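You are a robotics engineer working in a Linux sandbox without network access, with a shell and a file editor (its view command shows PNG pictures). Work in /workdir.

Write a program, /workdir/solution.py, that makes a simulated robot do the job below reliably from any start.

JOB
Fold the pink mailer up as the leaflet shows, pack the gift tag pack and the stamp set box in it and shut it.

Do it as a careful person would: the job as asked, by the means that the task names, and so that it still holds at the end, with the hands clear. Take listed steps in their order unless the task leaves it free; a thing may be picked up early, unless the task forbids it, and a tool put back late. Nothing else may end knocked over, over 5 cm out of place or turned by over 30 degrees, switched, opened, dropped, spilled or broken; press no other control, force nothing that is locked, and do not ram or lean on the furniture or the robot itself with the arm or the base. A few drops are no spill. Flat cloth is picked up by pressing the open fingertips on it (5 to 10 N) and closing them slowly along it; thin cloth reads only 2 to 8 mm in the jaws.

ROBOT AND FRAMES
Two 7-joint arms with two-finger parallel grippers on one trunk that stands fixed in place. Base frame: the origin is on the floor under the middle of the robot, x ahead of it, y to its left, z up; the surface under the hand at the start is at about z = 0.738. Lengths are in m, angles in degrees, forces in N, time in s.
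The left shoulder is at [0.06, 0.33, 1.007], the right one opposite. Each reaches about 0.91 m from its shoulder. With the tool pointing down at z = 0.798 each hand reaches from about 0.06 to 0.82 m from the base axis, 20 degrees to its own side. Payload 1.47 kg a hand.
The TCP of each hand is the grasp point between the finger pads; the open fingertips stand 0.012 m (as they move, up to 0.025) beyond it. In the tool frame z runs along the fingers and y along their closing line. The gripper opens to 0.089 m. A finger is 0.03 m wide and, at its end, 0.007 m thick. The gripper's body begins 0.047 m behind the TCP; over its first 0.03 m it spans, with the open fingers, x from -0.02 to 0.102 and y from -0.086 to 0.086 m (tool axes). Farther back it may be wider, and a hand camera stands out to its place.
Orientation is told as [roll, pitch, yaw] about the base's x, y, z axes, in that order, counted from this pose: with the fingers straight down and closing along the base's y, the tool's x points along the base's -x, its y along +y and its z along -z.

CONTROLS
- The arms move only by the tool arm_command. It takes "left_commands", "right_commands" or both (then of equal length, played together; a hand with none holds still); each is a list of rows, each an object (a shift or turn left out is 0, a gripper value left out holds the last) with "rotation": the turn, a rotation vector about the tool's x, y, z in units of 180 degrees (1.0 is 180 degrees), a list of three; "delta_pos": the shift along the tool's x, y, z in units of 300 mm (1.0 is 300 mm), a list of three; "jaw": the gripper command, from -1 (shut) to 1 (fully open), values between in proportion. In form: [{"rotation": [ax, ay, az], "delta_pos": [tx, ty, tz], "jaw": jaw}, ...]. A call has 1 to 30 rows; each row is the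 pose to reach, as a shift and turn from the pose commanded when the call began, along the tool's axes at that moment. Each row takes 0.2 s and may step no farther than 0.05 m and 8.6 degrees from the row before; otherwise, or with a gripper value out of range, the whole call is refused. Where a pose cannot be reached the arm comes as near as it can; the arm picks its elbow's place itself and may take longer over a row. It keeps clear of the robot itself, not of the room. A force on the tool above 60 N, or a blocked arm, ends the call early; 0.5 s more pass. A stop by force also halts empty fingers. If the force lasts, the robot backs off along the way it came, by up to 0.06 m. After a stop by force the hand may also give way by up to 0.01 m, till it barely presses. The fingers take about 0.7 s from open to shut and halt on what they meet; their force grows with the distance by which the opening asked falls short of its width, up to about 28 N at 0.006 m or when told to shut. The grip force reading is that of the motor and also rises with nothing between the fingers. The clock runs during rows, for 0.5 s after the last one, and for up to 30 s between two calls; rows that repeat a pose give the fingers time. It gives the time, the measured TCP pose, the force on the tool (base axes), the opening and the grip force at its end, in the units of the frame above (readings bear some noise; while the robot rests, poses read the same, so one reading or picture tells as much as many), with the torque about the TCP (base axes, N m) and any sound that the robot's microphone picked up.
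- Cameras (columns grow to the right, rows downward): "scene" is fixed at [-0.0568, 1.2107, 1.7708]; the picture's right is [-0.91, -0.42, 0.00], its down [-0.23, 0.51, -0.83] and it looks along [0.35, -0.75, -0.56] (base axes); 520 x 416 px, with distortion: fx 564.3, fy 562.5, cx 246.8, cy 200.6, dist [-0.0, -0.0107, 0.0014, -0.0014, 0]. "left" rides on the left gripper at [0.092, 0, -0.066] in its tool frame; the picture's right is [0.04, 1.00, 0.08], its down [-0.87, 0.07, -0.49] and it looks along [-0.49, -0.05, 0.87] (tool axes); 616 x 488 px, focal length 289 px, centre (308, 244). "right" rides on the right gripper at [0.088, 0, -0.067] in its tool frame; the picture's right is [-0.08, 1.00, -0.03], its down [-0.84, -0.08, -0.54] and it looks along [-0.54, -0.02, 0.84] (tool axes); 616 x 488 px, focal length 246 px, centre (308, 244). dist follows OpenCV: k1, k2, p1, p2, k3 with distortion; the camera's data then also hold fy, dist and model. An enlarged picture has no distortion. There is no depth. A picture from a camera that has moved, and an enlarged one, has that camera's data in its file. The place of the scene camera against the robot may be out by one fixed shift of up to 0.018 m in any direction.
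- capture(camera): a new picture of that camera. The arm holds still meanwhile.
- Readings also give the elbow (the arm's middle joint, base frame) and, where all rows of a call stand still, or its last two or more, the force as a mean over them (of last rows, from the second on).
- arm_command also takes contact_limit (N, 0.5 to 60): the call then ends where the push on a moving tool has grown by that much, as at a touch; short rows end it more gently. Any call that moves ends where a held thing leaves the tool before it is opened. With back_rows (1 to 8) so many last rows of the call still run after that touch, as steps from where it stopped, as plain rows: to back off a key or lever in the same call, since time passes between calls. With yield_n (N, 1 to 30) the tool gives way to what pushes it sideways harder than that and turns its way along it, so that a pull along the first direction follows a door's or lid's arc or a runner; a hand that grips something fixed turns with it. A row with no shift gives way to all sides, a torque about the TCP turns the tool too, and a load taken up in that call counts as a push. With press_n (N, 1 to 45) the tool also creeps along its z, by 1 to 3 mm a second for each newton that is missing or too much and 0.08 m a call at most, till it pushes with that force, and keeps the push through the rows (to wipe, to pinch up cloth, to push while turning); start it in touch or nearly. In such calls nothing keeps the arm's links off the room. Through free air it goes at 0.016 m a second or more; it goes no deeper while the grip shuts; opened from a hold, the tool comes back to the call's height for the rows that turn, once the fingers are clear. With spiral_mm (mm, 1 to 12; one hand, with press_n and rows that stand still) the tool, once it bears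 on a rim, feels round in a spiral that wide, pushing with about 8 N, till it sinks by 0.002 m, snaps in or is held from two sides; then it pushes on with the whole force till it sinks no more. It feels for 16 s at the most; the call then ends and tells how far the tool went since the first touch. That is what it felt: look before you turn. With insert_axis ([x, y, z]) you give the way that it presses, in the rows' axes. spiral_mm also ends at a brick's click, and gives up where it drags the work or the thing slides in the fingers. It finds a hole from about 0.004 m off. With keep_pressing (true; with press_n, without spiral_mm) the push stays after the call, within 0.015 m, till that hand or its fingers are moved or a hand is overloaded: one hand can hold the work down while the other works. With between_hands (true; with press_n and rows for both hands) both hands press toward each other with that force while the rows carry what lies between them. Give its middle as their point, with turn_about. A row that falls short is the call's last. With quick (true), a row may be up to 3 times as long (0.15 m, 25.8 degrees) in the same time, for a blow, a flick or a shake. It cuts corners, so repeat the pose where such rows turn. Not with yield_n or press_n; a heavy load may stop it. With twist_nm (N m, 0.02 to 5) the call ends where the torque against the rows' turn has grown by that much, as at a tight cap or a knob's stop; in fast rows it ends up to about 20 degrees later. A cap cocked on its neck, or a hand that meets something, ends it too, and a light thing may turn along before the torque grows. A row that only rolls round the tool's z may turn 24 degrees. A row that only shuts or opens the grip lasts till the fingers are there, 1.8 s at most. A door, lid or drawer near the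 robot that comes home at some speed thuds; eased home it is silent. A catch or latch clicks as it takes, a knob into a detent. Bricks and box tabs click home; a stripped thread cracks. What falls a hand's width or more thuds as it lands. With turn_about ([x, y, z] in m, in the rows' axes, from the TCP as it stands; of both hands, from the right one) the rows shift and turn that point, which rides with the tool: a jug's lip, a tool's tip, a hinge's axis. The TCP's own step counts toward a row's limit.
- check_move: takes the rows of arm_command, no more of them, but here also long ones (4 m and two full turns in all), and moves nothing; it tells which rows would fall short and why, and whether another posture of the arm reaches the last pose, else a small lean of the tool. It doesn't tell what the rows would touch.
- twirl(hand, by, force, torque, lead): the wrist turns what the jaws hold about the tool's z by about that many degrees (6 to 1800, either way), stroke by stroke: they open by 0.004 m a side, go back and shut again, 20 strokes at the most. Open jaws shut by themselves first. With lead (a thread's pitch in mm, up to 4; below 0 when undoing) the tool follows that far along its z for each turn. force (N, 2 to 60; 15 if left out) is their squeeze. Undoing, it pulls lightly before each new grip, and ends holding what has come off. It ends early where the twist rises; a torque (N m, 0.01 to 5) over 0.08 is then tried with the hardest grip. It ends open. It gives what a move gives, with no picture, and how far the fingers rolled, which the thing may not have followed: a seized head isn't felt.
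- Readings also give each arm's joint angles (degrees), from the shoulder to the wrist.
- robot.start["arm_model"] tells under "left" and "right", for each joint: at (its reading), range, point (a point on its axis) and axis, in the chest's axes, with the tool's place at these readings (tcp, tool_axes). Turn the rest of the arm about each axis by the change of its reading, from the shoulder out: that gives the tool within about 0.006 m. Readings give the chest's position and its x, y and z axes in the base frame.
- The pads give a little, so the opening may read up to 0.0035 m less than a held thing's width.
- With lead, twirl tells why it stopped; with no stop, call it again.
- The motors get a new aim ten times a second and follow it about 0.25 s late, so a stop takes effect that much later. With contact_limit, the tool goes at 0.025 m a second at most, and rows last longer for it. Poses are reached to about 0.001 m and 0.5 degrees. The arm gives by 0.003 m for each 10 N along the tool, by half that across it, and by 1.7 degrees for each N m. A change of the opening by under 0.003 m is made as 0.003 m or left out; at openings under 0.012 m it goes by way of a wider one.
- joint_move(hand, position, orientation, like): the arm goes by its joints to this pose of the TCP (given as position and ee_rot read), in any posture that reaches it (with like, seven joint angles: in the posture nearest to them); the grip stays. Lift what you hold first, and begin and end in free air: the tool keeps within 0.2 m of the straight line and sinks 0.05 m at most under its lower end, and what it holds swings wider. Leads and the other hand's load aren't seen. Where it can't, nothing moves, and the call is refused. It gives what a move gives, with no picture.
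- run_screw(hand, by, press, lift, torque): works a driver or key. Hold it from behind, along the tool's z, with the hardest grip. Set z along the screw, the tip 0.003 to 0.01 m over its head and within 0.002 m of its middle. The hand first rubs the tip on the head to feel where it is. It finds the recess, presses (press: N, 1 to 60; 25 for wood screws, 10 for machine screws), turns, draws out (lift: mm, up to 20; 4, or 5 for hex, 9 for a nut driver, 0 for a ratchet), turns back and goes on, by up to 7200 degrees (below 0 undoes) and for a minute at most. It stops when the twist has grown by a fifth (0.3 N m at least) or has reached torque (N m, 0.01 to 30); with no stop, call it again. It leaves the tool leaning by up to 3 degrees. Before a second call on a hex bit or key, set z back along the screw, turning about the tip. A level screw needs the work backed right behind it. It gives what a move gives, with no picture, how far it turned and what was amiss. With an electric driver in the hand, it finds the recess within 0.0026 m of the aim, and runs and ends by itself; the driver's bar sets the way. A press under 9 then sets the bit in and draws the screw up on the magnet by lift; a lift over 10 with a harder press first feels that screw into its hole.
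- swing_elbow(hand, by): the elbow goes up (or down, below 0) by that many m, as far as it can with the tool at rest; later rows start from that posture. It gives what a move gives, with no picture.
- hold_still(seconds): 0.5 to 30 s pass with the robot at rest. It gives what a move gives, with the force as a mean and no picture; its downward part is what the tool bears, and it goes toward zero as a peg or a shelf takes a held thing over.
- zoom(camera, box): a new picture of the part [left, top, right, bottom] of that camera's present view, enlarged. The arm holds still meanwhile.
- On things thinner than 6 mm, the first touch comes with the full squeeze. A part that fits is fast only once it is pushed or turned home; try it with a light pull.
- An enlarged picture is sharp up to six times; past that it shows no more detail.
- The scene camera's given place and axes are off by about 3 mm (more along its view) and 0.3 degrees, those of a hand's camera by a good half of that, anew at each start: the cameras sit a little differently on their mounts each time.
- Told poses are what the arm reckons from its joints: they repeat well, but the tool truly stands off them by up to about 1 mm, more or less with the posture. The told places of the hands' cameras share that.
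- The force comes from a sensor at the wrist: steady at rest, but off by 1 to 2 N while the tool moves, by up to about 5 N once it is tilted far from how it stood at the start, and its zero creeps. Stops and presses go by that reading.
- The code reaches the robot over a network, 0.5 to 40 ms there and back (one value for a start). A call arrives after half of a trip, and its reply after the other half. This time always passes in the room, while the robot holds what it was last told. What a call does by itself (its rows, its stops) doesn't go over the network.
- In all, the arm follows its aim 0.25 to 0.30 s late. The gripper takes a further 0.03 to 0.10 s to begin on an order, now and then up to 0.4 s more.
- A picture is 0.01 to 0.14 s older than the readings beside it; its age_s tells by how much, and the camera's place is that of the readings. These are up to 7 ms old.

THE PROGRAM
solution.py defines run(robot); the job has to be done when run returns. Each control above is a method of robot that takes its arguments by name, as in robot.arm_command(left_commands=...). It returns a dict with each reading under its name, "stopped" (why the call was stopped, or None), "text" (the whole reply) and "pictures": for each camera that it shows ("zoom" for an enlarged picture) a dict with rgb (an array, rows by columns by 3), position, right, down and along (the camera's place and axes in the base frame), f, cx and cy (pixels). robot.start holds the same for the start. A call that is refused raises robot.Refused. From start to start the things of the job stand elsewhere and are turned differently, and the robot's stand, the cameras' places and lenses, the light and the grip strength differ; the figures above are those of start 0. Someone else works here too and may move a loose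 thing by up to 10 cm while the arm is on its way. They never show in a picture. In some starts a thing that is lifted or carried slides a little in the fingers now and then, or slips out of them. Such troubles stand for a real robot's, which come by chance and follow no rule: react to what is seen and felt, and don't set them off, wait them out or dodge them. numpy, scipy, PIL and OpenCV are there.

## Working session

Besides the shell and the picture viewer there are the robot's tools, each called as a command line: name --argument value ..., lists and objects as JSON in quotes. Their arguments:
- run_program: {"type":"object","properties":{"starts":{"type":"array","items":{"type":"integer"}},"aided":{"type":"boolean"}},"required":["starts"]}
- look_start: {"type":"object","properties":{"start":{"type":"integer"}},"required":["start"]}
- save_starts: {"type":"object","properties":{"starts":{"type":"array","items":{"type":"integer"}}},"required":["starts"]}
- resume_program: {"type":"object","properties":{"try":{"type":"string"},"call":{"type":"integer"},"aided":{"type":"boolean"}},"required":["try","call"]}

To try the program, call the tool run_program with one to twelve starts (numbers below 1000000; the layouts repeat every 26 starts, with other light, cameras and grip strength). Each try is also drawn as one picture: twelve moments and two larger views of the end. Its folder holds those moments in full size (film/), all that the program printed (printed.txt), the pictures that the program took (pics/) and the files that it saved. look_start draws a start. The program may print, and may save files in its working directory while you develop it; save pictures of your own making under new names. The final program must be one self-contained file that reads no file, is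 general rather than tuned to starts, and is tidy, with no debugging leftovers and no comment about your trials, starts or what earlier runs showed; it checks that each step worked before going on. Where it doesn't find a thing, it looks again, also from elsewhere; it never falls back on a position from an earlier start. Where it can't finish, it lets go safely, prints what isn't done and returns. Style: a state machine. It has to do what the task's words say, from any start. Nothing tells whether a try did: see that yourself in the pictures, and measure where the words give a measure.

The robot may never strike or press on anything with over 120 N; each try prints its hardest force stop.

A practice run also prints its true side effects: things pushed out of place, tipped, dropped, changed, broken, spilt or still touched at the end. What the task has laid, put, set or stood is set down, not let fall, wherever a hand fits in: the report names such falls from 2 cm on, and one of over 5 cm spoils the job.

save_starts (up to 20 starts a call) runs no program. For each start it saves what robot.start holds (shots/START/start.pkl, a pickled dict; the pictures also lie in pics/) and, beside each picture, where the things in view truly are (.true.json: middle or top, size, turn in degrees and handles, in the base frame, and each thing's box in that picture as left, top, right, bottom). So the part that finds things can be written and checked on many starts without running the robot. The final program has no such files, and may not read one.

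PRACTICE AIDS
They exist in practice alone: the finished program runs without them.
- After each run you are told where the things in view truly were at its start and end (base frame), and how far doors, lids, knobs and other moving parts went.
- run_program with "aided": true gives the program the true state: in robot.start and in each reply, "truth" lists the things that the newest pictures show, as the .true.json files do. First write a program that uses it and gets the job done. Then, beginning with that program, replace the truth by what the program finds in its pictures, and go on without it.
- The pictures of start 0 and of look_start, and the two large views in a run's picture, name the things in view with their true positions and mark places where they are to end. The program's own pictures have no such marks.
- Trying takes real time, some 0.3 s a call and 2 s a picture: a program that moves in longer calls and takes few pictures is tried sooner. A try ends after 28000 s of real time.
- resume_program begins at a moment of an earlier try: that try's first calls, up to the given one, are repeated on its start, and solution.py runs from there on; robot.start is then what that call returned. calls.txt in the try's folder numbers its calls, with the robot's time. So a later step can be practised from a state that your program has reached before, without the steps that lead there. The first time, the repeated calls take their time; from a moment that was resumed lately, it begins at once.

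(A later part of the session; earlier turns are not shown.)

View /workdir/pics/m.png

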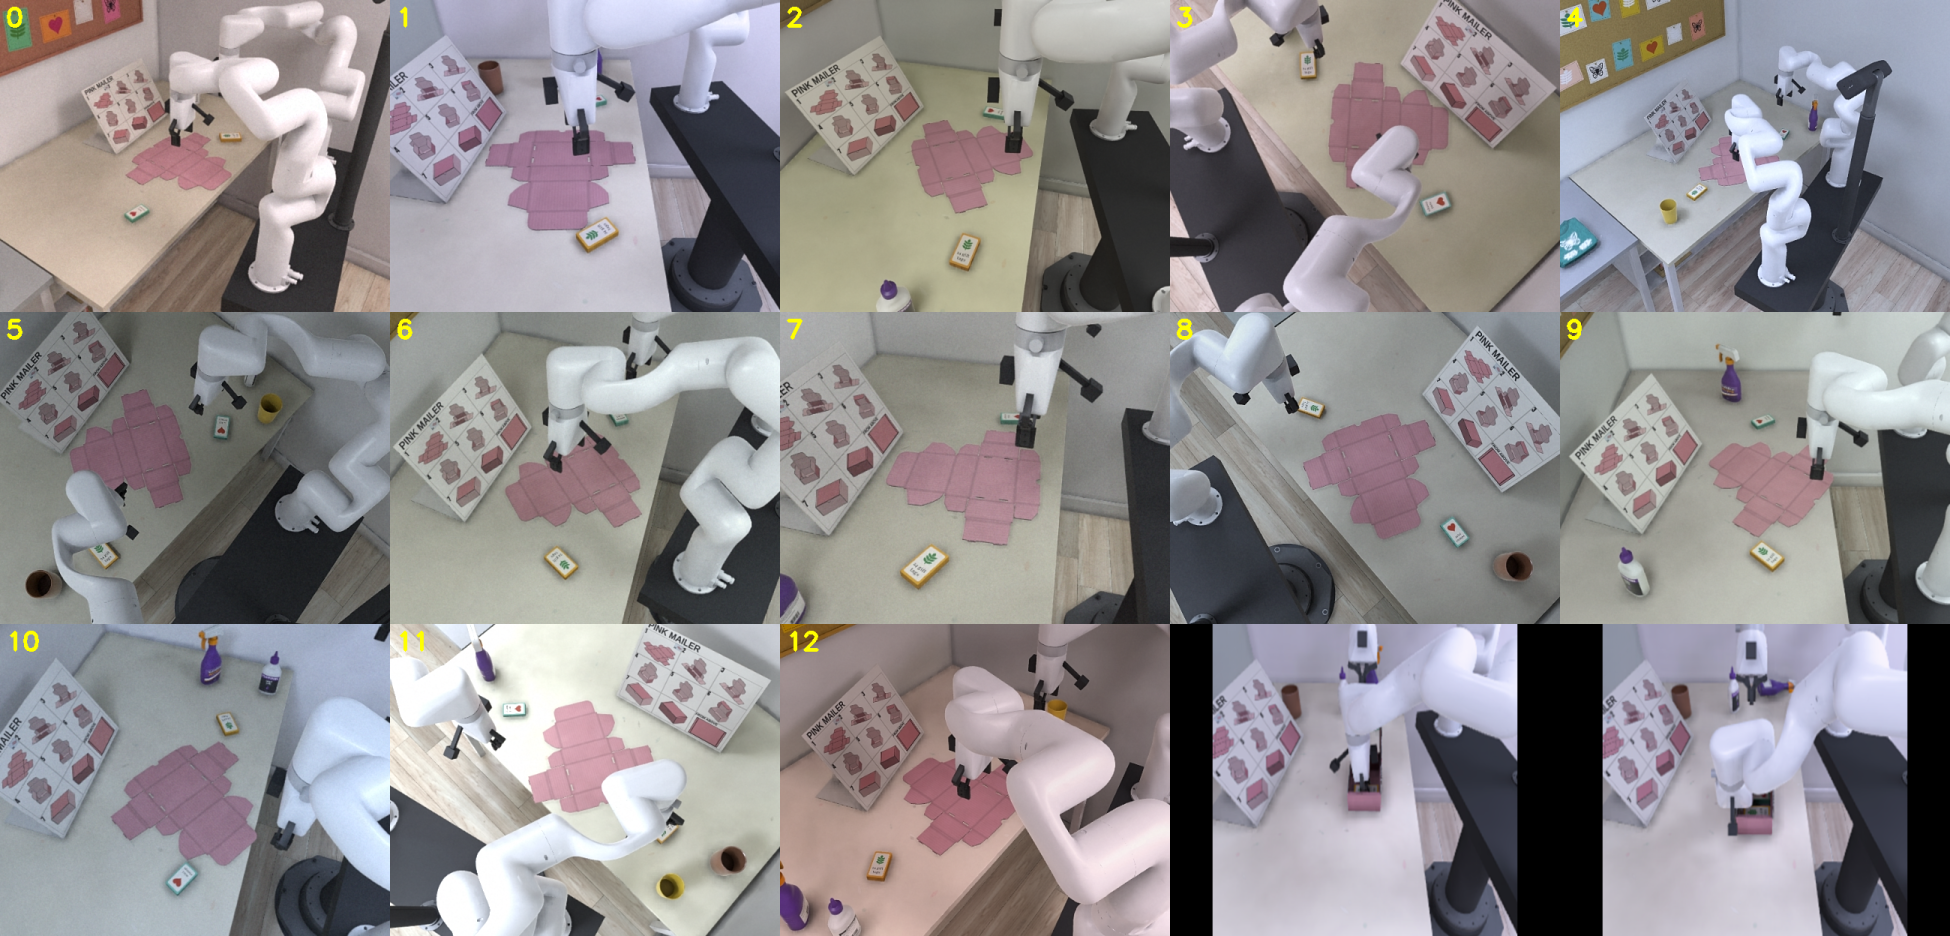

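```bash
cd /workdir && wc -l src/*.py && cat b.sh
```

```text
    48 src/dev.py
   126 src/eyes.py
    30 src/fake.py
    52 src/head.py
   477 src/job.py
   135 src/job1.py
    83 src/job2.py
   372 src/job_038.py
   133 src/machine.py
    62 src/model.py
   192 src/motion.py
     6 src/r1.py
    22 src/r2.py
     8 src/r3.py
    13 src/r4.py
     7 src/r5.py
    35 src/shim.py
   225 src/vision.py
    15 src/x.py
    16 src/xp.py
    25 src/xp2.py
    31 src/xp3.py
  2113 total
#!/bin/bash
# b.sh [try call] : dev build of the whole program
cd /workdir; ./mk.sh "src/head.py src/dev.py src/motion.py src/model.py src/vision.py src/eyes.py src/job.py src/machine.py" $@
```

```bash
cd /workdir && cat src/head.py src/dev.py src/motion.py
```

```text
"""Fold the pink mailer, pack the gift tag pack and the stamp set box in it, and shut it.

Lengths are in mm and angles in degrees, except at the robot's interface.  The mailer's frame lies under
the middle of its floor: v points from the lid to the front wall, u to the right of that, z up.
"""
import collections
import contextlib
import enum
import itertools
import math
import re

import cv2
import numpy as np
from scipy.optimize import least_squares
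from scipy.spatial.transform import Rotation

HANDS = ('left', 'right')
OTHER = {'left': 'right', 'right': 'left'}
SIDE = {'left': -1, 'right': 1}
X, Y, Z = np.eye(3)


def sin(angle):
    return np.sin(np.radians(angle))


def cos(angle):
    return np.cos(np.radians(angle))


def wrap(angle, period=360):
    return (angle + period / 2) % period - period / 2


def bearing(vector):
    return math.degrees(math.atan2(vector[1], vector[0]))


def rotation(vector):
    """Matrix of a rotation vector given in degrees."""
    return cv2.Rodrigues(np.radians(np.asarray(vector, float)))[0]


def rotation_vector(matrix):
    return np.degrees(Rotation.from_matrix(matrix).as_rotvec())


class Trouble(Exception):
    """A step did not work out."""


# ---- development only
_log = open('log.txt', 'w')
def log(*a): print(*a, file=_log, flush=True)
np.set_printoptions(precision=1, suppress=True, linewidth=200)
def truth(r): return {t['name'].replace('pink mailer ', '').replace('left', 'R').replace('right', 'left').replace('R', 'right'): t for t in r.get('truth', [])}
def short(n): return ''.join(w[0] for w in n.split()) if ' ' in n else n
_seen = {}
def angles(r, full=False):
    t = truth(r); m = t.get('pink mailer'); out = []
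    if m: out.append('M(%.0f %.0f %.0f) %.0f t%d' % (*np.array(m['centre']) * 1000, wrap(m['yaw'] - 90), m['tilt']))
    for k, v in sorted(t.items()):
        if 'now' in v and (abs(v['now'] - _seen.get(k, 0)) > 1.4 or full):
            _seen[k] = v['now']; out.append(f"{short(k)}={v['now']:.0f}")
    return ' '.join(out)
def st(job, tag, full=False):
    H = job.hands; s = f"#{CALL[0]} {H.reply['time_s']:.0f}s {tag}"
    for h in HANDS:
        A = Frame([0, 0, 0], wrap(job.frame.heading, 180)).axes; F = H.force(h) @ A; e = (H.measured(h)[0] - H.pose[h].tcp) @ A
        if np.linalg.norm(F) > 1.5 or np.linalg.norm(e) > 2: s += ' %s:F(%.0f %.0f %.0f)e(%.0f %.0f %.0f)' % (h[0].upper(), *F, *e)
        if abs(H.opening(h) - H.pose[h].jaw) > 3.5: s += ' %s:w%.1f' % (h[0].upper(), H.opening(h))
    extra = [l[:150] for l in H.reply['text'].split('\n') if l and not l.startswith(('left_', 'right_', 'chest', 'time_s', 'left joints', 'right joints', 'the forces', 'force', 'mean'))]
    extra = [e for e in extra if 'as much as was asked' not in e]
    log(s, angles(TRUTH[0] or H.reply, full), *extra)
    if HOOK: HOOK[0](tag)
HOOK = []; CALL = [0]; TRUTH = [{}]



ALL = {}
def seen(job, panels=()):
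    S = job.eyes.state; m = ALL.get('pink mailer'); out = ''
    if m and m['call'] > CALL[0] - 3:
        e = (np.array([S['x'], S['y'], S['z'] + 1.6]) - np.array(m['centre']) * 1000) @ job.frame.axes; dh = wrap(S['heading'] - m['yaw'] + 90)
        if abs(e).max() > 2.4 or abs(dh) > 1.4: out += ' ERR(%.0f %.0f %.0f) %.0f' % (*e, dh)
    for p in panels: out += ' %s=%.0f/%s' % (short(p), S[p], ('%.0f' % ALL[p]['now'] + '?' * (ALL[p]['call'] < CALL[0] - 2)) if p in ALL else '')
    if job.eyes.misfit > .08: out += ' mis%.2f' % job.eyes.misfit
    if out: log('  #%d see' % CALL[0] + out)
def seen_item(job, name, item):
    t = ALL.get(name); out = 'None' if item is None else '%s' % job.frame.from_base(item.frame.origin).round()
    if t and item: out += ' err%s %.0f t%d' % (((item.frame.origin + Z * 8.5 - np.array(t['centre']) * 1000) @ job.frame.axes).round(), wrap(item.frame.heading - t['yaw'], 90), t['tilt'])
    log('  #%d %s' % (CALL[0], name[:5]), out)
def where(e):
    import traceback; return '>'.join(f.name for f in traceback.extract_tb(e.__traceback__)[2:])
def guard(job, state, visits):
    limit = dict(SURVEY=3, LINE_UP=11, FRONT_WALL=3, BACK_WALL=4, EARS=4, SIDE_WALLS=3, PACK=5, FLAPS=5, SHUT=2, DONE=1, RECOVER=3)
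    if visits[state] >= limit[state.name] + visits[State.RECOVER] or visits[State.RECOVER] >= 3: raise RuntimeError('guard ' + state.name)


# ---------------------------------------------------------------- moving the hands

DOWN = np.diag([-1.0, 1.0, -1.0])
FULL_JAW = 88.8
GIVE = 0.25                     # mm that the arm yields for each newton


def finger_reach(jaw):
    """How far the fingertips stand beyond the TCP at this opening."""
    return np.interp(jaw, [0, 15, 30, 45, 60, 75, FULL_JAW], [24, 24.7, 24.5, 23.2, 20.8, 17, 12])


class Pose:
    """A hand's pose, told by a point at its fingertips.

    yaw counts on past a half turn, so that blends stay in the wrist's range; lean is a level rotation vector.
    spot names the point: (x, y, finger) is that far from the tip of finger 1 or -1, or from midway for 0.
    """

    def __init__(self, point, yaw, lean=(0, 0), jaw=0.0, spot=(0, 0, 0)):
        self.values = np.r_[point, yaw, lean, jaw, spot].astype(float)
        self.point, self.yaw, self.lean, self.jaw, self.spot = self.values[:3], yaw, self.values[4:6], jaw, spot
        self.axes = rotation([*lean, 0]) @ rotation(Z * yaw) @ DOWN
        self.tcp = self.point - self.axes @ [spot[0], spot[1] + spot[2] * jaw / 2, finger_reach(jaw)]

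    @classmethod
    def of_axes(cls, point, axes, near_yaw, jaw, spot=(0, 0, 0)):
        turn = axes @ DOWN
        hinge = np.cross(Z, turn[:, 2])
        lean = hinge / max(np.linalg.norm(hinge), 1e-9) * math.degrees(math.atan2(np.linalg.norm(hinge), turn[2, 2]))
        yaw = bearing((rotation(-lean) @ turn)[:, 0])
        return cls(point, near_yaw + wrap(yaw - near_yaw), lean[:2], jaw, spot)

    def blend(self, other, share):
        values = self.values + (other.values - self.values) * share
        return Pose(values[:3], values[3], values[4:6], values[6], values[7:])

    def but(self, shift=0, jaw=None):
        return Pose(self.point + shift, self.yaw, self.lean, self.jaw if jaw is None else jaw, self.spot)

    def swung(self, pivot, turn):
        """This pose turned about a point by a rotation vector."""
        turn = rotation(turn)
        return Pose.of_axes(pivot + turn @ (self.point - pivot), turn @ self.axes, self.yaw, self.jaw, self.spot)


class Frame:
    """A level frame on the table; heading is the bearing of its v axis."""

    def __init__(self, origin, heading):
        self.origin, self.heading = np.array(origin, float), heading
        self.axes = rotation(Z * (heading - 90))

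    def to_base(self, point):
        return self.origin + np.asarray(point) @ self.axes.T

    def from_base(self, point):
        return (np.asarray(point) - self.origin) @ self.axes

    def turned(self, angle):
        return Frame(self.origin, wrap(self.heading + angle))

    def moved(self, origin, turn):
        return Frame(origin, self.heading + turn)

    def pose(self, hand, u, v, z, spin, out=0, near=0, jaw=0, spot=(0, 0, 0)):
        """A pose that mirrors with the hand: u counts toward that hand's side.

        The camera sticks out toward the robot at spin 0, toward the other hand at 90 and away from the robot
        at 180.  The hand leans to its own side by out and toward the robot by near.
        """
        side = SIDE[hand]
        yaw = self.heading - side * spin
        lean = rotation(self.axes[:, 0] * near) @ rotation(self.axes[:, 1] * side * out)
        return Pose.of_axes(self.to_base([side * u, v, z]), lean @ rotation(Z * yaw) @ DOWN, yaw, jaw,
                            (spot[0], -side * spot[1], -side * spot[2]))


class Hands:
    """Turns paths of poses into rows for arm_command and keeps track of the commanded poses."""

    def __init__(self, robot):
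        self.robot, self.reply, self.heard = robot, robot.start, ''
        self.pose, self.aim = {}, {}
        for hand in HANDS:
            spin = 360 if self.reply[f'{hand}_joint angles'][6] > 0 else 0
            self.take_measured(hand, -SIDE[hand] * spin, self.opening(hand))

    def measured(self, hand):
        axes = Rotation.from_euler('xyz', self.reply[f'{hand}_ee_rot'], degrees=True).as_matrix() @ DOWN
        return np.array(self.reply[f'{hand}_position']) * 1000, axes

    def force(self, hand):
        return np.array(self.reply[f'{hand}_wrist_force'])

    def opening(self, hand):
        return self.reply[f'{hand}_grip_width'] * 1000

    def take_measured(self, hand, near_yaw, jaw):
        tcp, axes = self.measured(hand)
        self.pose[hand] = Pose.of_axes(tcp + axes[:, 2] * finger_reach(jaw), axes, near_yaw, jaw)
        self.aim[hand] = tcp - GIVE * self.force(hand), axes

    def wait(self, seconds):
        self.reply = self.robot.hold_still(seconds=seconds)
        self.heard += self.reply['text']

    def steps(self, paths, stride, swing):
        """Cuts the paths, which are played together, into steps of at most stride mm and swing degrees."""
        steps, last = [], {hand: self.pose[hand] for hand in paths}
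        for index in range(max(map(len, paths.values()))):
            goal = {hand: path[min(index, len(path) - 1)] for hand, path in paths.items()}
            count = 1
            for hand in paths:
                fine = [last[hand].blend(goal[hand], share) for share in np.linspace(0, 1, 9)]
                for a, b in zip(fine, fine[1:]):
                    need = max(np.linalg.norm(b.tcp - a.tcp) / stride, abs(b.jaw - a.jaw) / 20,
                               np.linalg.norm(rotation_vector(a.axes.T @ b.axes)) / swing)
                    count = max(count, math.ceil(8 * need - 0.01))
            steps += [{hand: last[hand].blend(goal[hand], (i + 1) / count) for hand in paths} for i in range(count)]
            last = goal
        return steps

    def row(self, hand, pose):
        tcp, axes = self.aim[hand]
        return {'delta_pos': ((pose.tcp - tcp) @ axes / 300).tolist(),
                'rotation': (rotation_vector(axes.T @ pose.axes) / 180).tolist(),
                'jaw': float(np.clip(2 * pose.jaw / FULL_JAW - 1, -1, 1))}

    def move(self, paths, stride=30, swing=8, holding=False, **options):
        """Plays {hand: poses}.  Returns False where the touch asked for with contact_limit ended it."""
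        steps = self.steps(paths, stride, swing)
        while steps:
            batch = steps[:30]
            rows = {f'{hand}_commands': [self.row(hand, step[hand]) for step in batch] for hand in paths}
            self.reply = self.robot.arm_command(**rows, **options)
            self.heard += self.reply['text']
            stopped = self.reply['stopped'] or ''
            row = re.search(r'row (\d+)', stopped)
            done = int(row.group(1)) if row else len(batch)
            for hand, goal in batch[done - 1].items():
                tcp, axes = self.measured(hand)
                if stopped or 'press_n' in options:
                    self.take_measured(hand, goal.yaw, goal.jaw)
                elif np.linalg.norm(tcp - goal.tcp) > 8 + 2 * GIVE * np.linalg.norm(self.force(hand)):
                    self.take_measured(hand, goal.yaw, goal.jaw)
                    raise Trouble(f'the {hand} hand fell short of its place')
                else:
                    self.pose[hand], self.aim[hand] = goal, (goal.tcp, goal.axes)
                    off = max(np.linalg.norm(tcp - goal.tcp), 2 * np.linalg.norm(rotation_vector(axes.T @ goal.axes)))
                    if off > 1 and np.linalg.norm(self.force(hand)) < 4:
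                        self.aim[hand] = tcp, axes
            if 'as much as was asked' in stopped:
                return False
            if stopped and (holding or 'left the tool' not in stopped):
                raise Trouble(stopped)
            if stopped:
                steps = self.steps({hand: [step[hand] for step in steps[done - 1:]] for hand in paths}, stride, swing)
            else:
                steps = steps[done:]
        return True

    def travel(self, paths):
        """A fast move through free air."""
        self.move(paths, stride=80, swing=22, quick=True)

    def press(self, hand, pose, force):
        """Sets the fingertips down at this pose and leaves them pressing."""
        self.move({hand: [pose.but(Z * 2)]})
        self.move({hand: [pose] * 3}, press_n=force, keep_pressing=True)

    def lift(self, *hands):
        """Takes pressing hands off the work."""
        self.nudge({hand: self.pose[hand].but(Z * 22) for hand in hands})

    def nudge(self, goals):
        """A short move of hands that may be under load.  How far the arms had yielded shows only afterwards."""
        self.reply = self.robot.arm_command(**{f'{hand}_commands': [self.row(hand, goal)] * 3 for hand, goal in goals.items()})
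        for hand, goal in goals.items():
            self.take_measured(hand, goal.yaw, goal.jaw)

    def draw_back(self, hand, height):
        """Opens the fingers a little, backs the hand off along them and raises it to this height."""
        self.take_measured(hand, self.pose[hand].yaw, self.opening(hand))
        for step in range(12):
            pose = self.pose[hand]
            if pose.point[2] > height - 10:
                break
            self.nudge({hand: pose.but(jaw=min(pose.jaw + 15, FULL_JAW)) if step == 0
                        else pose.but(-pose.axes[:, 2] * 30 if step < 5 else Z * 30)})
```

```bash
cd /workdir && sed -n 1,330p src/job.py
```

```text
# ---------------------------------------------------------------- working on the mailer

TURN_DEPTH = 170                # how far from the table's edge the blank's hub lies while it is turned
REACH = 670                     # level distance from its shoulder up to which a hand can stand upright
HAND_LENGTH = 290               # from the fingertips to the wrist
GRIP_HEIGHT = 8                 # of the fingertips over an item's bottom
VANTAGES = ((200, 500, 360), (320, 480, 340), (130, 560, 340), (260, 400, 380))


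def about_hub(hub, heading):
    return Frame(Frame(hub, heading).to_base(-HUB), heading)


class Worker:
    """The robot at the table.  edge lies on the table's near edge; bench is where the mailer is worked on."""

    def __init__(self, robot):
        self.hands = Hands(robot)
        self.eyes = Eyes(robot, self.hands)
        self.shoulder = {hand: np.array(robot.start['arm_model'][hand]['point'][1][:2]) * 1000 for hand in HANDS}
        self.vantages = itertools.cycle(VANTAGES)
        self.edge = self.bench = self.holder = self.load = None
        self.items, self.packed = {}, {}

    @property
    def frame(self):
        return frame_of(self.eyes.state)

    def angle(self, panel):
        return self.eyes.state.get(panel, 0)

    def overhang(self, v):
        return -self.edge.from_base(self.frame.to_base([0, v, 0]))[1]

    def distance(self, hand, point):
        return np.linalg.norm(point[:2] - self.shoulder[hand])

    def nearer_first(self, point):
        return sorted(HANDS, key=lambda hand: self.distance(hand, point))

    def go(self, hand, *poses, **options):
        return self.hands.move({hand: list(poses)}, **options)

    # looking

    def from_above(self, vantage):
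        room = Frame([0, 0, self.eyes.state['z']], 0)
        self.hands.travel({hand: [room.pose(hand, *vantage, 180, near=17)] * 3 for hand in HANDS})
        return self.eyes.views(HANDS)

    def lookout(self, hand):
        u = self.bench.from_base(self.frame.origin)[0] * SIDE[hand]
        folded_up = self.angle(f'{hand} outer wall') / 90
        return self.bench.pose(hand, u + 150, 15, 200 + 30 * folded_up, 270, out=20 + 13 * folded_up)

    def from_the_sides(self):
        free = [hand for hand in HANDS if hand != self.holder]
        self.hands.travel({hand: [self.lookout(hand)] * 3 for hand in free})
        return self.eyes.views(free)

    def watch(self, angles=()):
        """Measures the mailer's place, and the angles of the panels that are expected at these."""
        self.eyes.expect(angles=angles)
        self.eyes.measure(self.from_the_sides(), list(angles)); seen(self, angles)

    def confirm(self, *hands):
        """A last look before a hand meets the mailer."""
        moved = self.eyes.measure(self.eyes.views(hands)); seen(self)
        if moved > 8:
            raise Trouble('the mailer has been moved')

    def survey(self):
        views = self.from_above(next(self.vantages))
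        self.eyes.find_flat(views)
        self.edge = find_edge(views, self.frame.to_base(HUB))
        if not self.edge:
            raise Trouble("the table's edge is not to be seen")
        depth = np.clip(500 + self.edge.from_base([0, 0, 0])[1], 110, 190)
        self.bench = Frame(self.edge.to_base([0, depth, 0]), self.edge.heading)
        self.eyes.calibrate(views + self.from_the_sides()); log('edge', self.edge.origin, self.edge.heading); seen(self)
        self.items = {name: find_item(views, name, self.frame.origin[2]) for name in ITEMS}

    def locate(self, name):
        """The item as it was last seen.  Where it has been lost, it is searched for."""
        for vantage in VANTAGES:
            self.items[name] = self.items[name] or find_item(self.from_above(vantage), name, self.frame.origin[2])
            if self.items[name]:
                return self.items[name]
        raise Trouble(f'the {name} is not to be seen')

    # moving the flat blank

    def in_reach(self, hand, pose):
        return 260 < self.distance(hand, pose.point - pose.axes[:, 2] * HAND_LENGTH) < REACH + 20

    def at_rim(self, hand, rim, frames):
        """Poses that keep the shut fingertips at a stretch of the flat blank's rim as it passes through frames.

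        The hand leans toward its shoulder where the arm's length asks for it, but never back: it would ride up.
        """
        places = [Frame(frame.to_base(rim[0]), frame.heading + bearing(rim[1]) - 90) for frame in frames]
        halves, poses = round((150 + SIDE[hand] * places[len(places) // 2].heading) / 180), []
        for place in places:
            distance = self.distance(hand, place.origin)
            lean = np.interp(distance, [REACH, REACH + 90], [0, 18])
            out, back, _ = place.from_base([*self.shoulder[hand], 0]) * lean / distance
            poses.append(place.pose(hand, 0, 0, 0, 180 * halves, out=out * SIDE[hand], near=max(-back, 3),
                                    spot=(15.5 * (-1) ** halves, 0, 0)))
        return poses

    def slide(self, frames, rims, pins):
        """Pushes the flat blank through these frames by its rim, {hand: stretch}, pinned by {hand: pose}."""
        paths = {hand: self.at_rim(hand, rim, frames) for hand, rim in rims.items()}
        beside = {hand: paths[hand][0].but(self.frame.axes @ rims[hand][1] * 8 + Z * 7) for hand in rims}
        self.hands.travel({hand: [pose.but(Z * 100)] * 3 for hand, pose in {**beside, **pins}.items()})
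        self.confirm(*HANDS)
        for hand, pose in pins.items():
            self.hands.press(hand, pose, 7)
        self.hands.move({hand: [pose] for hand, pose in beside.items()})
        self.hands.move({hand: [pose] * 8 for hand, pose in beside.items()}, press_n=4)
        height = {hand: (pose.point - pose.tcp + self.hands.pose[hand].tcp)[2] for hand, pose in beside.items()}
        self.eyes.touched(min(height.values())); log('touched', *['%.1f' % h for h in height.values()])
        self.edge.origin[2] = self.bench.origin[2] = self.frame.origin[2]
        self.hands.move({hand: [pose.but(Z * (height[hand] - pose.point[2])) for pose in path + path[-1:]]
                         for hand, path in paths.items()}, stride=8, press_n=4); st(self, 'slid %.0f %s' % (frames[-1].heading - frames[0].heading, {h: n[0][:2] for h, n in rims.items()}))
        self.hands.lift(*HANDS)
        self.eyes.expect(frames[-1])
        self.watch()

    def swivel(self, turn):
        """Turns the flat blank about a pinned point, as far as one stroke goes, and so draws it to TURN_DEPTH."""
        hub = self.frame.to_base(HUB)
        shift = (self.edge.to_base([0, TURN_DEPTH, 0]) - hub) * [1, 1, 0]
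        most = 50 if abs(shift @ self.edge.axes[:, 1]) > 25 else 110
        for angle, share in itertools.product(np.arange(min(abs(turn) + 3, most), 8, -8) * np.sign(turn), (1, 0.4)):
            arm = shift / 2 + np.cross(Z, shift) / 2 / math.tan(math.radians(angle / 2))
            pole = hub + arm * share * CORE / max(np.linalg.norm(arm), CORE)
            frames = [Frame(pole + rotation(Z * part) @ (self.frame.origin - pole), self.frame.heading + part)
                      for part in np.linspace(0, angle, 12)]
            for (spot, normal), hand in itertools.product(RIMS, HANDS):
                track = np.array([frame.to_base(spot + 5 * normal) for frame in frames])
                lever = np.cross(self.frame.axes @ normal, track[0] - pole)[2] * np.sign(turn)
                if (lever > 120 and ((track - pole) @ self.edge.axes[:, 0] * SIDE[hand]).min() > 10
                        and self.edge.from_base(track)[:, 1].min() > 15
                        and all(self.in_reach(hand, pose) for pose in self.at_rim(hand, (spot, normal), frames))):
                    pin = Frame(pole, self.edge.heading).pose(OTHER[hand], 0, 0, BOARD, 270, out=25, spot=(15, 0, 0))
                    return self.slide(frames, {hand: (spot, normal)}, {OTHER[hand]: pin})
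        raise Trouble('the hands cannot reach round the blank')

    def line_up(self):
        """One stroke toward having the front wall hang over the table's edge."""
        turn = wrap(self.edge.heading + 180 - self.frame.heading)
        if abs(turn) > 15:
            return self.swivel(turn)
        start = self.frame.to_base(HUB)
        end = self.edge.to_base([self.edge.from_base(start)[0], 129, 0])
        way = np.sign((start - end) @ self.frame.axes[:, 1])
        frames = [about_hub(start + (end - start) * share, self.frame.heading + turn * share) for share in np.linspace(0, 1, 5)]
        return self.slide(frames, {hand: (np.array([-SIDE[hand] * 175, way * 50, 0]), way * Y) for hand in HANDS}, {})

    # the front and back walls

    def pusher_and_holder(self):
        return sorted(HANDS, key=lambda hand: abs(self.distance(hand, self.edge.to_base([0, 100, 0])) - 510))

    def crease(self, hand, arc):
        """Holds a wall so far over that it springs back to upright."""
        def reached():
            tcp, axes = self.hands.measured(hand)
            return 180 - math.degrees(math.asin(min((self.frame.from_base(tcp + axes @ [15, 0, 24])[2] - 2.8) / 50, 1)))
        for depth in (2, 4, 5, 6, 7, 8, 9, 10):
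            self.go(hand, arc(min(reached() + 5, 150)).but(-Z * depth))
            if reached() > 149 or np.linalg.norm(self.hands.force(hand)) > 32:
                break
        self.hands.wait(7); st(self, 'held %.0f' % reached())
        self.go(hand, arc(reached()), arc(130), stride=8)

    def fold_front_wall(self):
        pusher, holder = self.pusher_and_holder()

        def tip(v, z, near=33):
            return self.frame.turned(180).pose(pusher, 25, v, z, 180, near=near, spot=(15, 0, 0))

        def arc(angle):
            radius = np.interp(angle, [30, 60], [52, 50])
            return tip(-54 - radius * cos(angle), 1.5 + radius * sin(angle), np.interp(angle, [30, 80, 125], [33, 45, 26]))

        def hold(z):
            return self.frame.turned(180).pose(holder, 22, 42, z, 180, near=-14, jaw=65, spot=(14, 0, 0))
        self.hands.travel({pusher: [tip(-128, 170), tip(-128, 70)], holder: [self.hands.pose[holder], *[hold(40)] * 3]})
        self.confirm(*HANDS)
        self.hands.press(holder, hold(3), 24); st(self, 'press')
        self.go(pusher, tip(-124, -14), *map(arc, range(-16, 135, 15)), stride=20); st(self, 'folded')
        self.eyes.expect(angles={'front wall': 88})
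        self.crease(pusher, arc)
        self.go(pusher, arc(115), arc(95), arc(76), tip(-100, 90), tip(-100, 110).but(self.edge.axes[:, 0] * SIDE[pusher] * 90))
        self.hands.lift(holder)
        self.go(holder, hold(110))
        self.watch({'front wall': 88, 'left front ear': -20, 'right front ear': -20})

    def wall_grip(self, hand, angle, jaw, height=28, out=20, frame=None):
        return (frame or self.frame).pose(hand, 33, 54 + height * cos(angle), 1.5 + height * sin(angle), 270,
                                          out=out, near=angle - 90, jaw=jaw)

    def grip_front_wall(self, hand, **how):
        def at(jaw, height=28):
            return self.wall_grip(hand, self.angle('front wall'), jaw, height, **how)
        self.hands.travel({hand: [at(40, 90)] * 3})
        self.confirm(*HANDS)
        self.holder = hand
        self.go(hand, at(40), at(0), at(0)); st(self, 'gripped %.1f' % self.hands.opening(hand))
        if not 0.8 < self.hands.opening(hand) < 6:
            raise Trouble('the front wall is not between the fingers')

    def leave_front_wall(self, angle=87, out=20):
        hand, self.holder = self.holder, None
        if hand:
            self.go(hand, *[self.wall_grip(hand, angle, jaw, height, out)
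                            for jaw, height in ((0, 28), (40, 28), (40, 28), (40, 90))]); st(self, 'left')
            self.watch()

    def turn_round(self):
        """Drags the blank round by its front wall till the lid hangs over the table's edge."""
        hand, idle = self.nearer_first(self.edge.to_base([0, 290, 0]))
        heading = wrap(self.frame.heading - 90 * SIDE[hand]) + 90 * SIDE[hand]
        self.hands.travel({idle: [self.lookout(idle).but(self.bench.axes[:, 0] * SIDE[idle] * 130)]})
        self.grip_front_wall(hand, out=0, frame=Frame(self.frame.origin, heading))
        overhang = np.interp(-self.edge.from_base([0, 0, 0])[1], [330, 450], [32, 70])
        frames = [about_hub(self.edge.to_base([0, TURN_DEPTH, 0]), part) for part in np.linspace(heading, self.edge.heading, 24)]
        frames.append(about_hub(self.edge.to_base([0, 227 - overhang, 0]), self.edge.heading))
        self.go(hand, *[self.wall_grip(hand, 100, 0, out=0, frame=frame) for frame in frames], swing=8.5, holding=True); st(self, 'turned')
        self.eyes.expect(frames[-1])
        self.leave_front_wall(92, out=0)

    def fold_back_wall(self):
        pusher, holder = self.pusher_and_holder()

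        def tip(v, z, u=-30, near=50):
            return self.frame.pose(pusher, u, v, z, 180, near=near, spot=(15, 0, 0))

        def arc(angle):
            radius = np.interp(angle, [20, 50, 82, 92, 105, 115, 125], [210, 195, 185, 150, 100, 70, 50])
            return tip(-54 - radius * cos(angle), 1.5 + radius * sin(angle),
                       np.interp(angle, [90, 115], [-30, -50]), np.interp(angle, [40, 85, 100, 130], [33, 50, 50, 26]))

        def hold(z, u=164):
            return self.frame.pose(holder, u, 8, z, 270, out=35, jaw=55, spot=(15, 0, 0))
        self.hands.travel({pusher: [tip(-240, 110, 60, 33), tip(-286, 60, near=33)], holder: [hold(130), *[hold(90)] * 3]})
        self.confirm(*HANDS)
        self.hands.press(holder, hold(3), 22); st(self, 'press side')
        self.go(pusher, tip(-283, -15, near=33), arc(-4.5), *map(arc, range(8, 83, 8))); st(self, 'upright')
        self.go(pusher, *map(arc, (82, 92, 105, 115, 125, 130)), stride=20); st(self, 'folded')
        self.eyes.expect(angles={'back wall': 88})
        self.crease(pusher, arc)
        self.go(pusher, tip(-38, 46, -50), tip(-58, 48, -50), tip(-100, 48, -50), tip(-125, 60, 170)); st(self, 'released')
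        self.hands.lift(holder)
        self.go(holder, hold(100, 185))
        self.hands.travel({pusher: [self.frame.pose(pusher, 220, -90, 170, 200, near=15)]})
        self.watch({'back wall': 88, 'left back ear': -20, 'right back ear': -20})

    # the ears and the side walls

    def hold(self, hand, aside=0):
        """Takes the mailer by its front wall and sets it on the bench, so far toward this hand's side."""
        if self.holder != hand:
            self.leave_front_wall()
            self.grip_front_wall(hand)
        self.eyes.expect(Frame(self.bench.to_base([SIDE[hand] * aside, 0, 0]), self.bench.heading), {'front wall': 88})
        self.hands.move({hand: [self.wall_grip(hand, 88, 0)], OTHER[hand]: [self.lookout(OTHER[hand])] * 3}, holding=True); st(self, 'held')
        self.confirm(OTHER[hand])

    def fold_ears(self, pusher):
        def tip(u, v, z=24):
            return self.frame.pose(pusher, u, v, z, 180, out=np.interp(u, [110, 160], [55, 42]))
        self.hold(OTHER[pusher])
        self.hands.travel({pusher: [tip(160, 0, 60)]})
        for way in (-1, 1):
            stroke = [(160, 112), (110, 112), (118, 88), (118, 70), (110, 45), (93, 23), (75, 9), (60, 13), (55, 21)]
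            self.go(pusher, tip(160, 0, 30), *[tip(u, way * v) for u, v in stroke]); st(self, 'ear folded')
            self.hands.wait(2)
            self.go(pusher, tip(60, way * 13), tip(110, way * 13))
        self.go(pusher, tip(160, 0, 60))
        self.watch({f'{pusher} back ear': 85, f'{pusher} front ear': 85})

    def raise_back_wall(self, pusher):
        """Pushes the lid upright by its wing, so that the back ear fits under the side wall's top."""
        def tip(u, v):
            return self.frame.pose(pusher, u, v, 125, 180, out=55)
        self.hands.travel({pusher: [tip(165, 0), tip(165, -115)]})
        self.go(pusher, tip(112, -115), *[tip(112, -58)] * 3, tip(112, -80), tip(170, -80)); st(self, 'lid pushed')
        self.eyes.expect(angles={'back wall': 88})

    def roll_side_wall(self, pusher):
        """Rolls a side wall over the ears.  Returns whether its tabs clicked home and it bears a finger."""
        holder = OTHER[pusher]

        def tip(u, z, out=45, jaw=0):
            return self.frame.pose(pusher, u, 4, z, 180, out=out, near=-5, jaw=jaw, spot=(0, 0, 1))

        def arc(angle, radius=106, **how):
            return tip(88.3 + radius * cos(angle), 1.5 + radius * sin(angle), **how)
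        self.hold(holder, 50 if self.angle(f'{holder} outer wall') > 80 else 0)
        self.raise_back_wall(pusher)
        tipped = self.wall_grip(holder, 88, 0).swung(self.frame.to_base([SIDE[holder] * 89, 0, 0]),
                                                         self.frame.axes[:, 1] * SIDE[holder] * 9)
        self.hands.move({holder: [tipped], pusher: [tip(234, 70, 36), tip(234, 9, 36)]}, holding=True); st(self, 'lifted')
        self.go(pusher, tip(196, 9), holding=True)
        self.hands.move({holder: [self.wall_grip(holder, 89, 0)], pusher: [arc(12), arc(20)]}, holding=True); st(self, 'lowered')
        self.hands.heard = ''
        self.go(pusher, arc(32), arc(45), arc(60, 100), arc(75, 98, out=42, jaw=25), arc(88, 96, out=40, jaw=50),
                tip(74, 94, 36, 54), tip(60, 82, 30, 54), tip(52, 66, 24, 54)); st(self, 'level')
        self.go(pusher, tip(50, 53, 16, 50), tip(48, 40, 7, 46), tip(48, 27, -3, 45), tip(55.6, 20, -8, 40.4),
                tip(63.4, 16, -8, 32.5), stride=8); st(self, 'down')
        self.go(pusher, *[tip(79.5, 18.2, -8, 16)] * 2, stride=2.5); st(self, 'g')
        self.go(pusher, tip(79.5, 14, -8, 16), *[tip(82, 13, -8, 12)] * 2); st(self, 'i')
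        self.go(pusher, *[tip(70, 16, 0, 30)] * 2, tip(70, 80, 0, 30), tip(85, 80, 0, 0))
        self.hands.press(pusher, tip(85, 66, 0, 0), 15); st(self, 'pressed %.0f' % self.frame.from_base(self.hands.pose[pusher].point)[2])
        latched = 'click' in self.hands.heard and self.frame.from_base(self.hands.pose[pusher].point)[2] > 56
        self.hands.lift(pusher)
        self.go(pusher, tip(85, 90, 0, 0), tip(130, 120, 10, 0))
        panels = [f'{pusher} {part}' for part in ('outer wall', 'wall top', 'inner wall', 'front ear', 'back ear')]
        self.eyes.expect(angles=zip(panels, [90] * 5 if latched else (50, 48, 63)))
        return latched

    # the items

    def take(self, name):
        """Grips an item across its width.  Returns the hand and the item."""
        def at(z, jaw):
            return item.frame.pose(hand, 0, 0, z, 180, near=-5, jaw=item.width + jaw)
```

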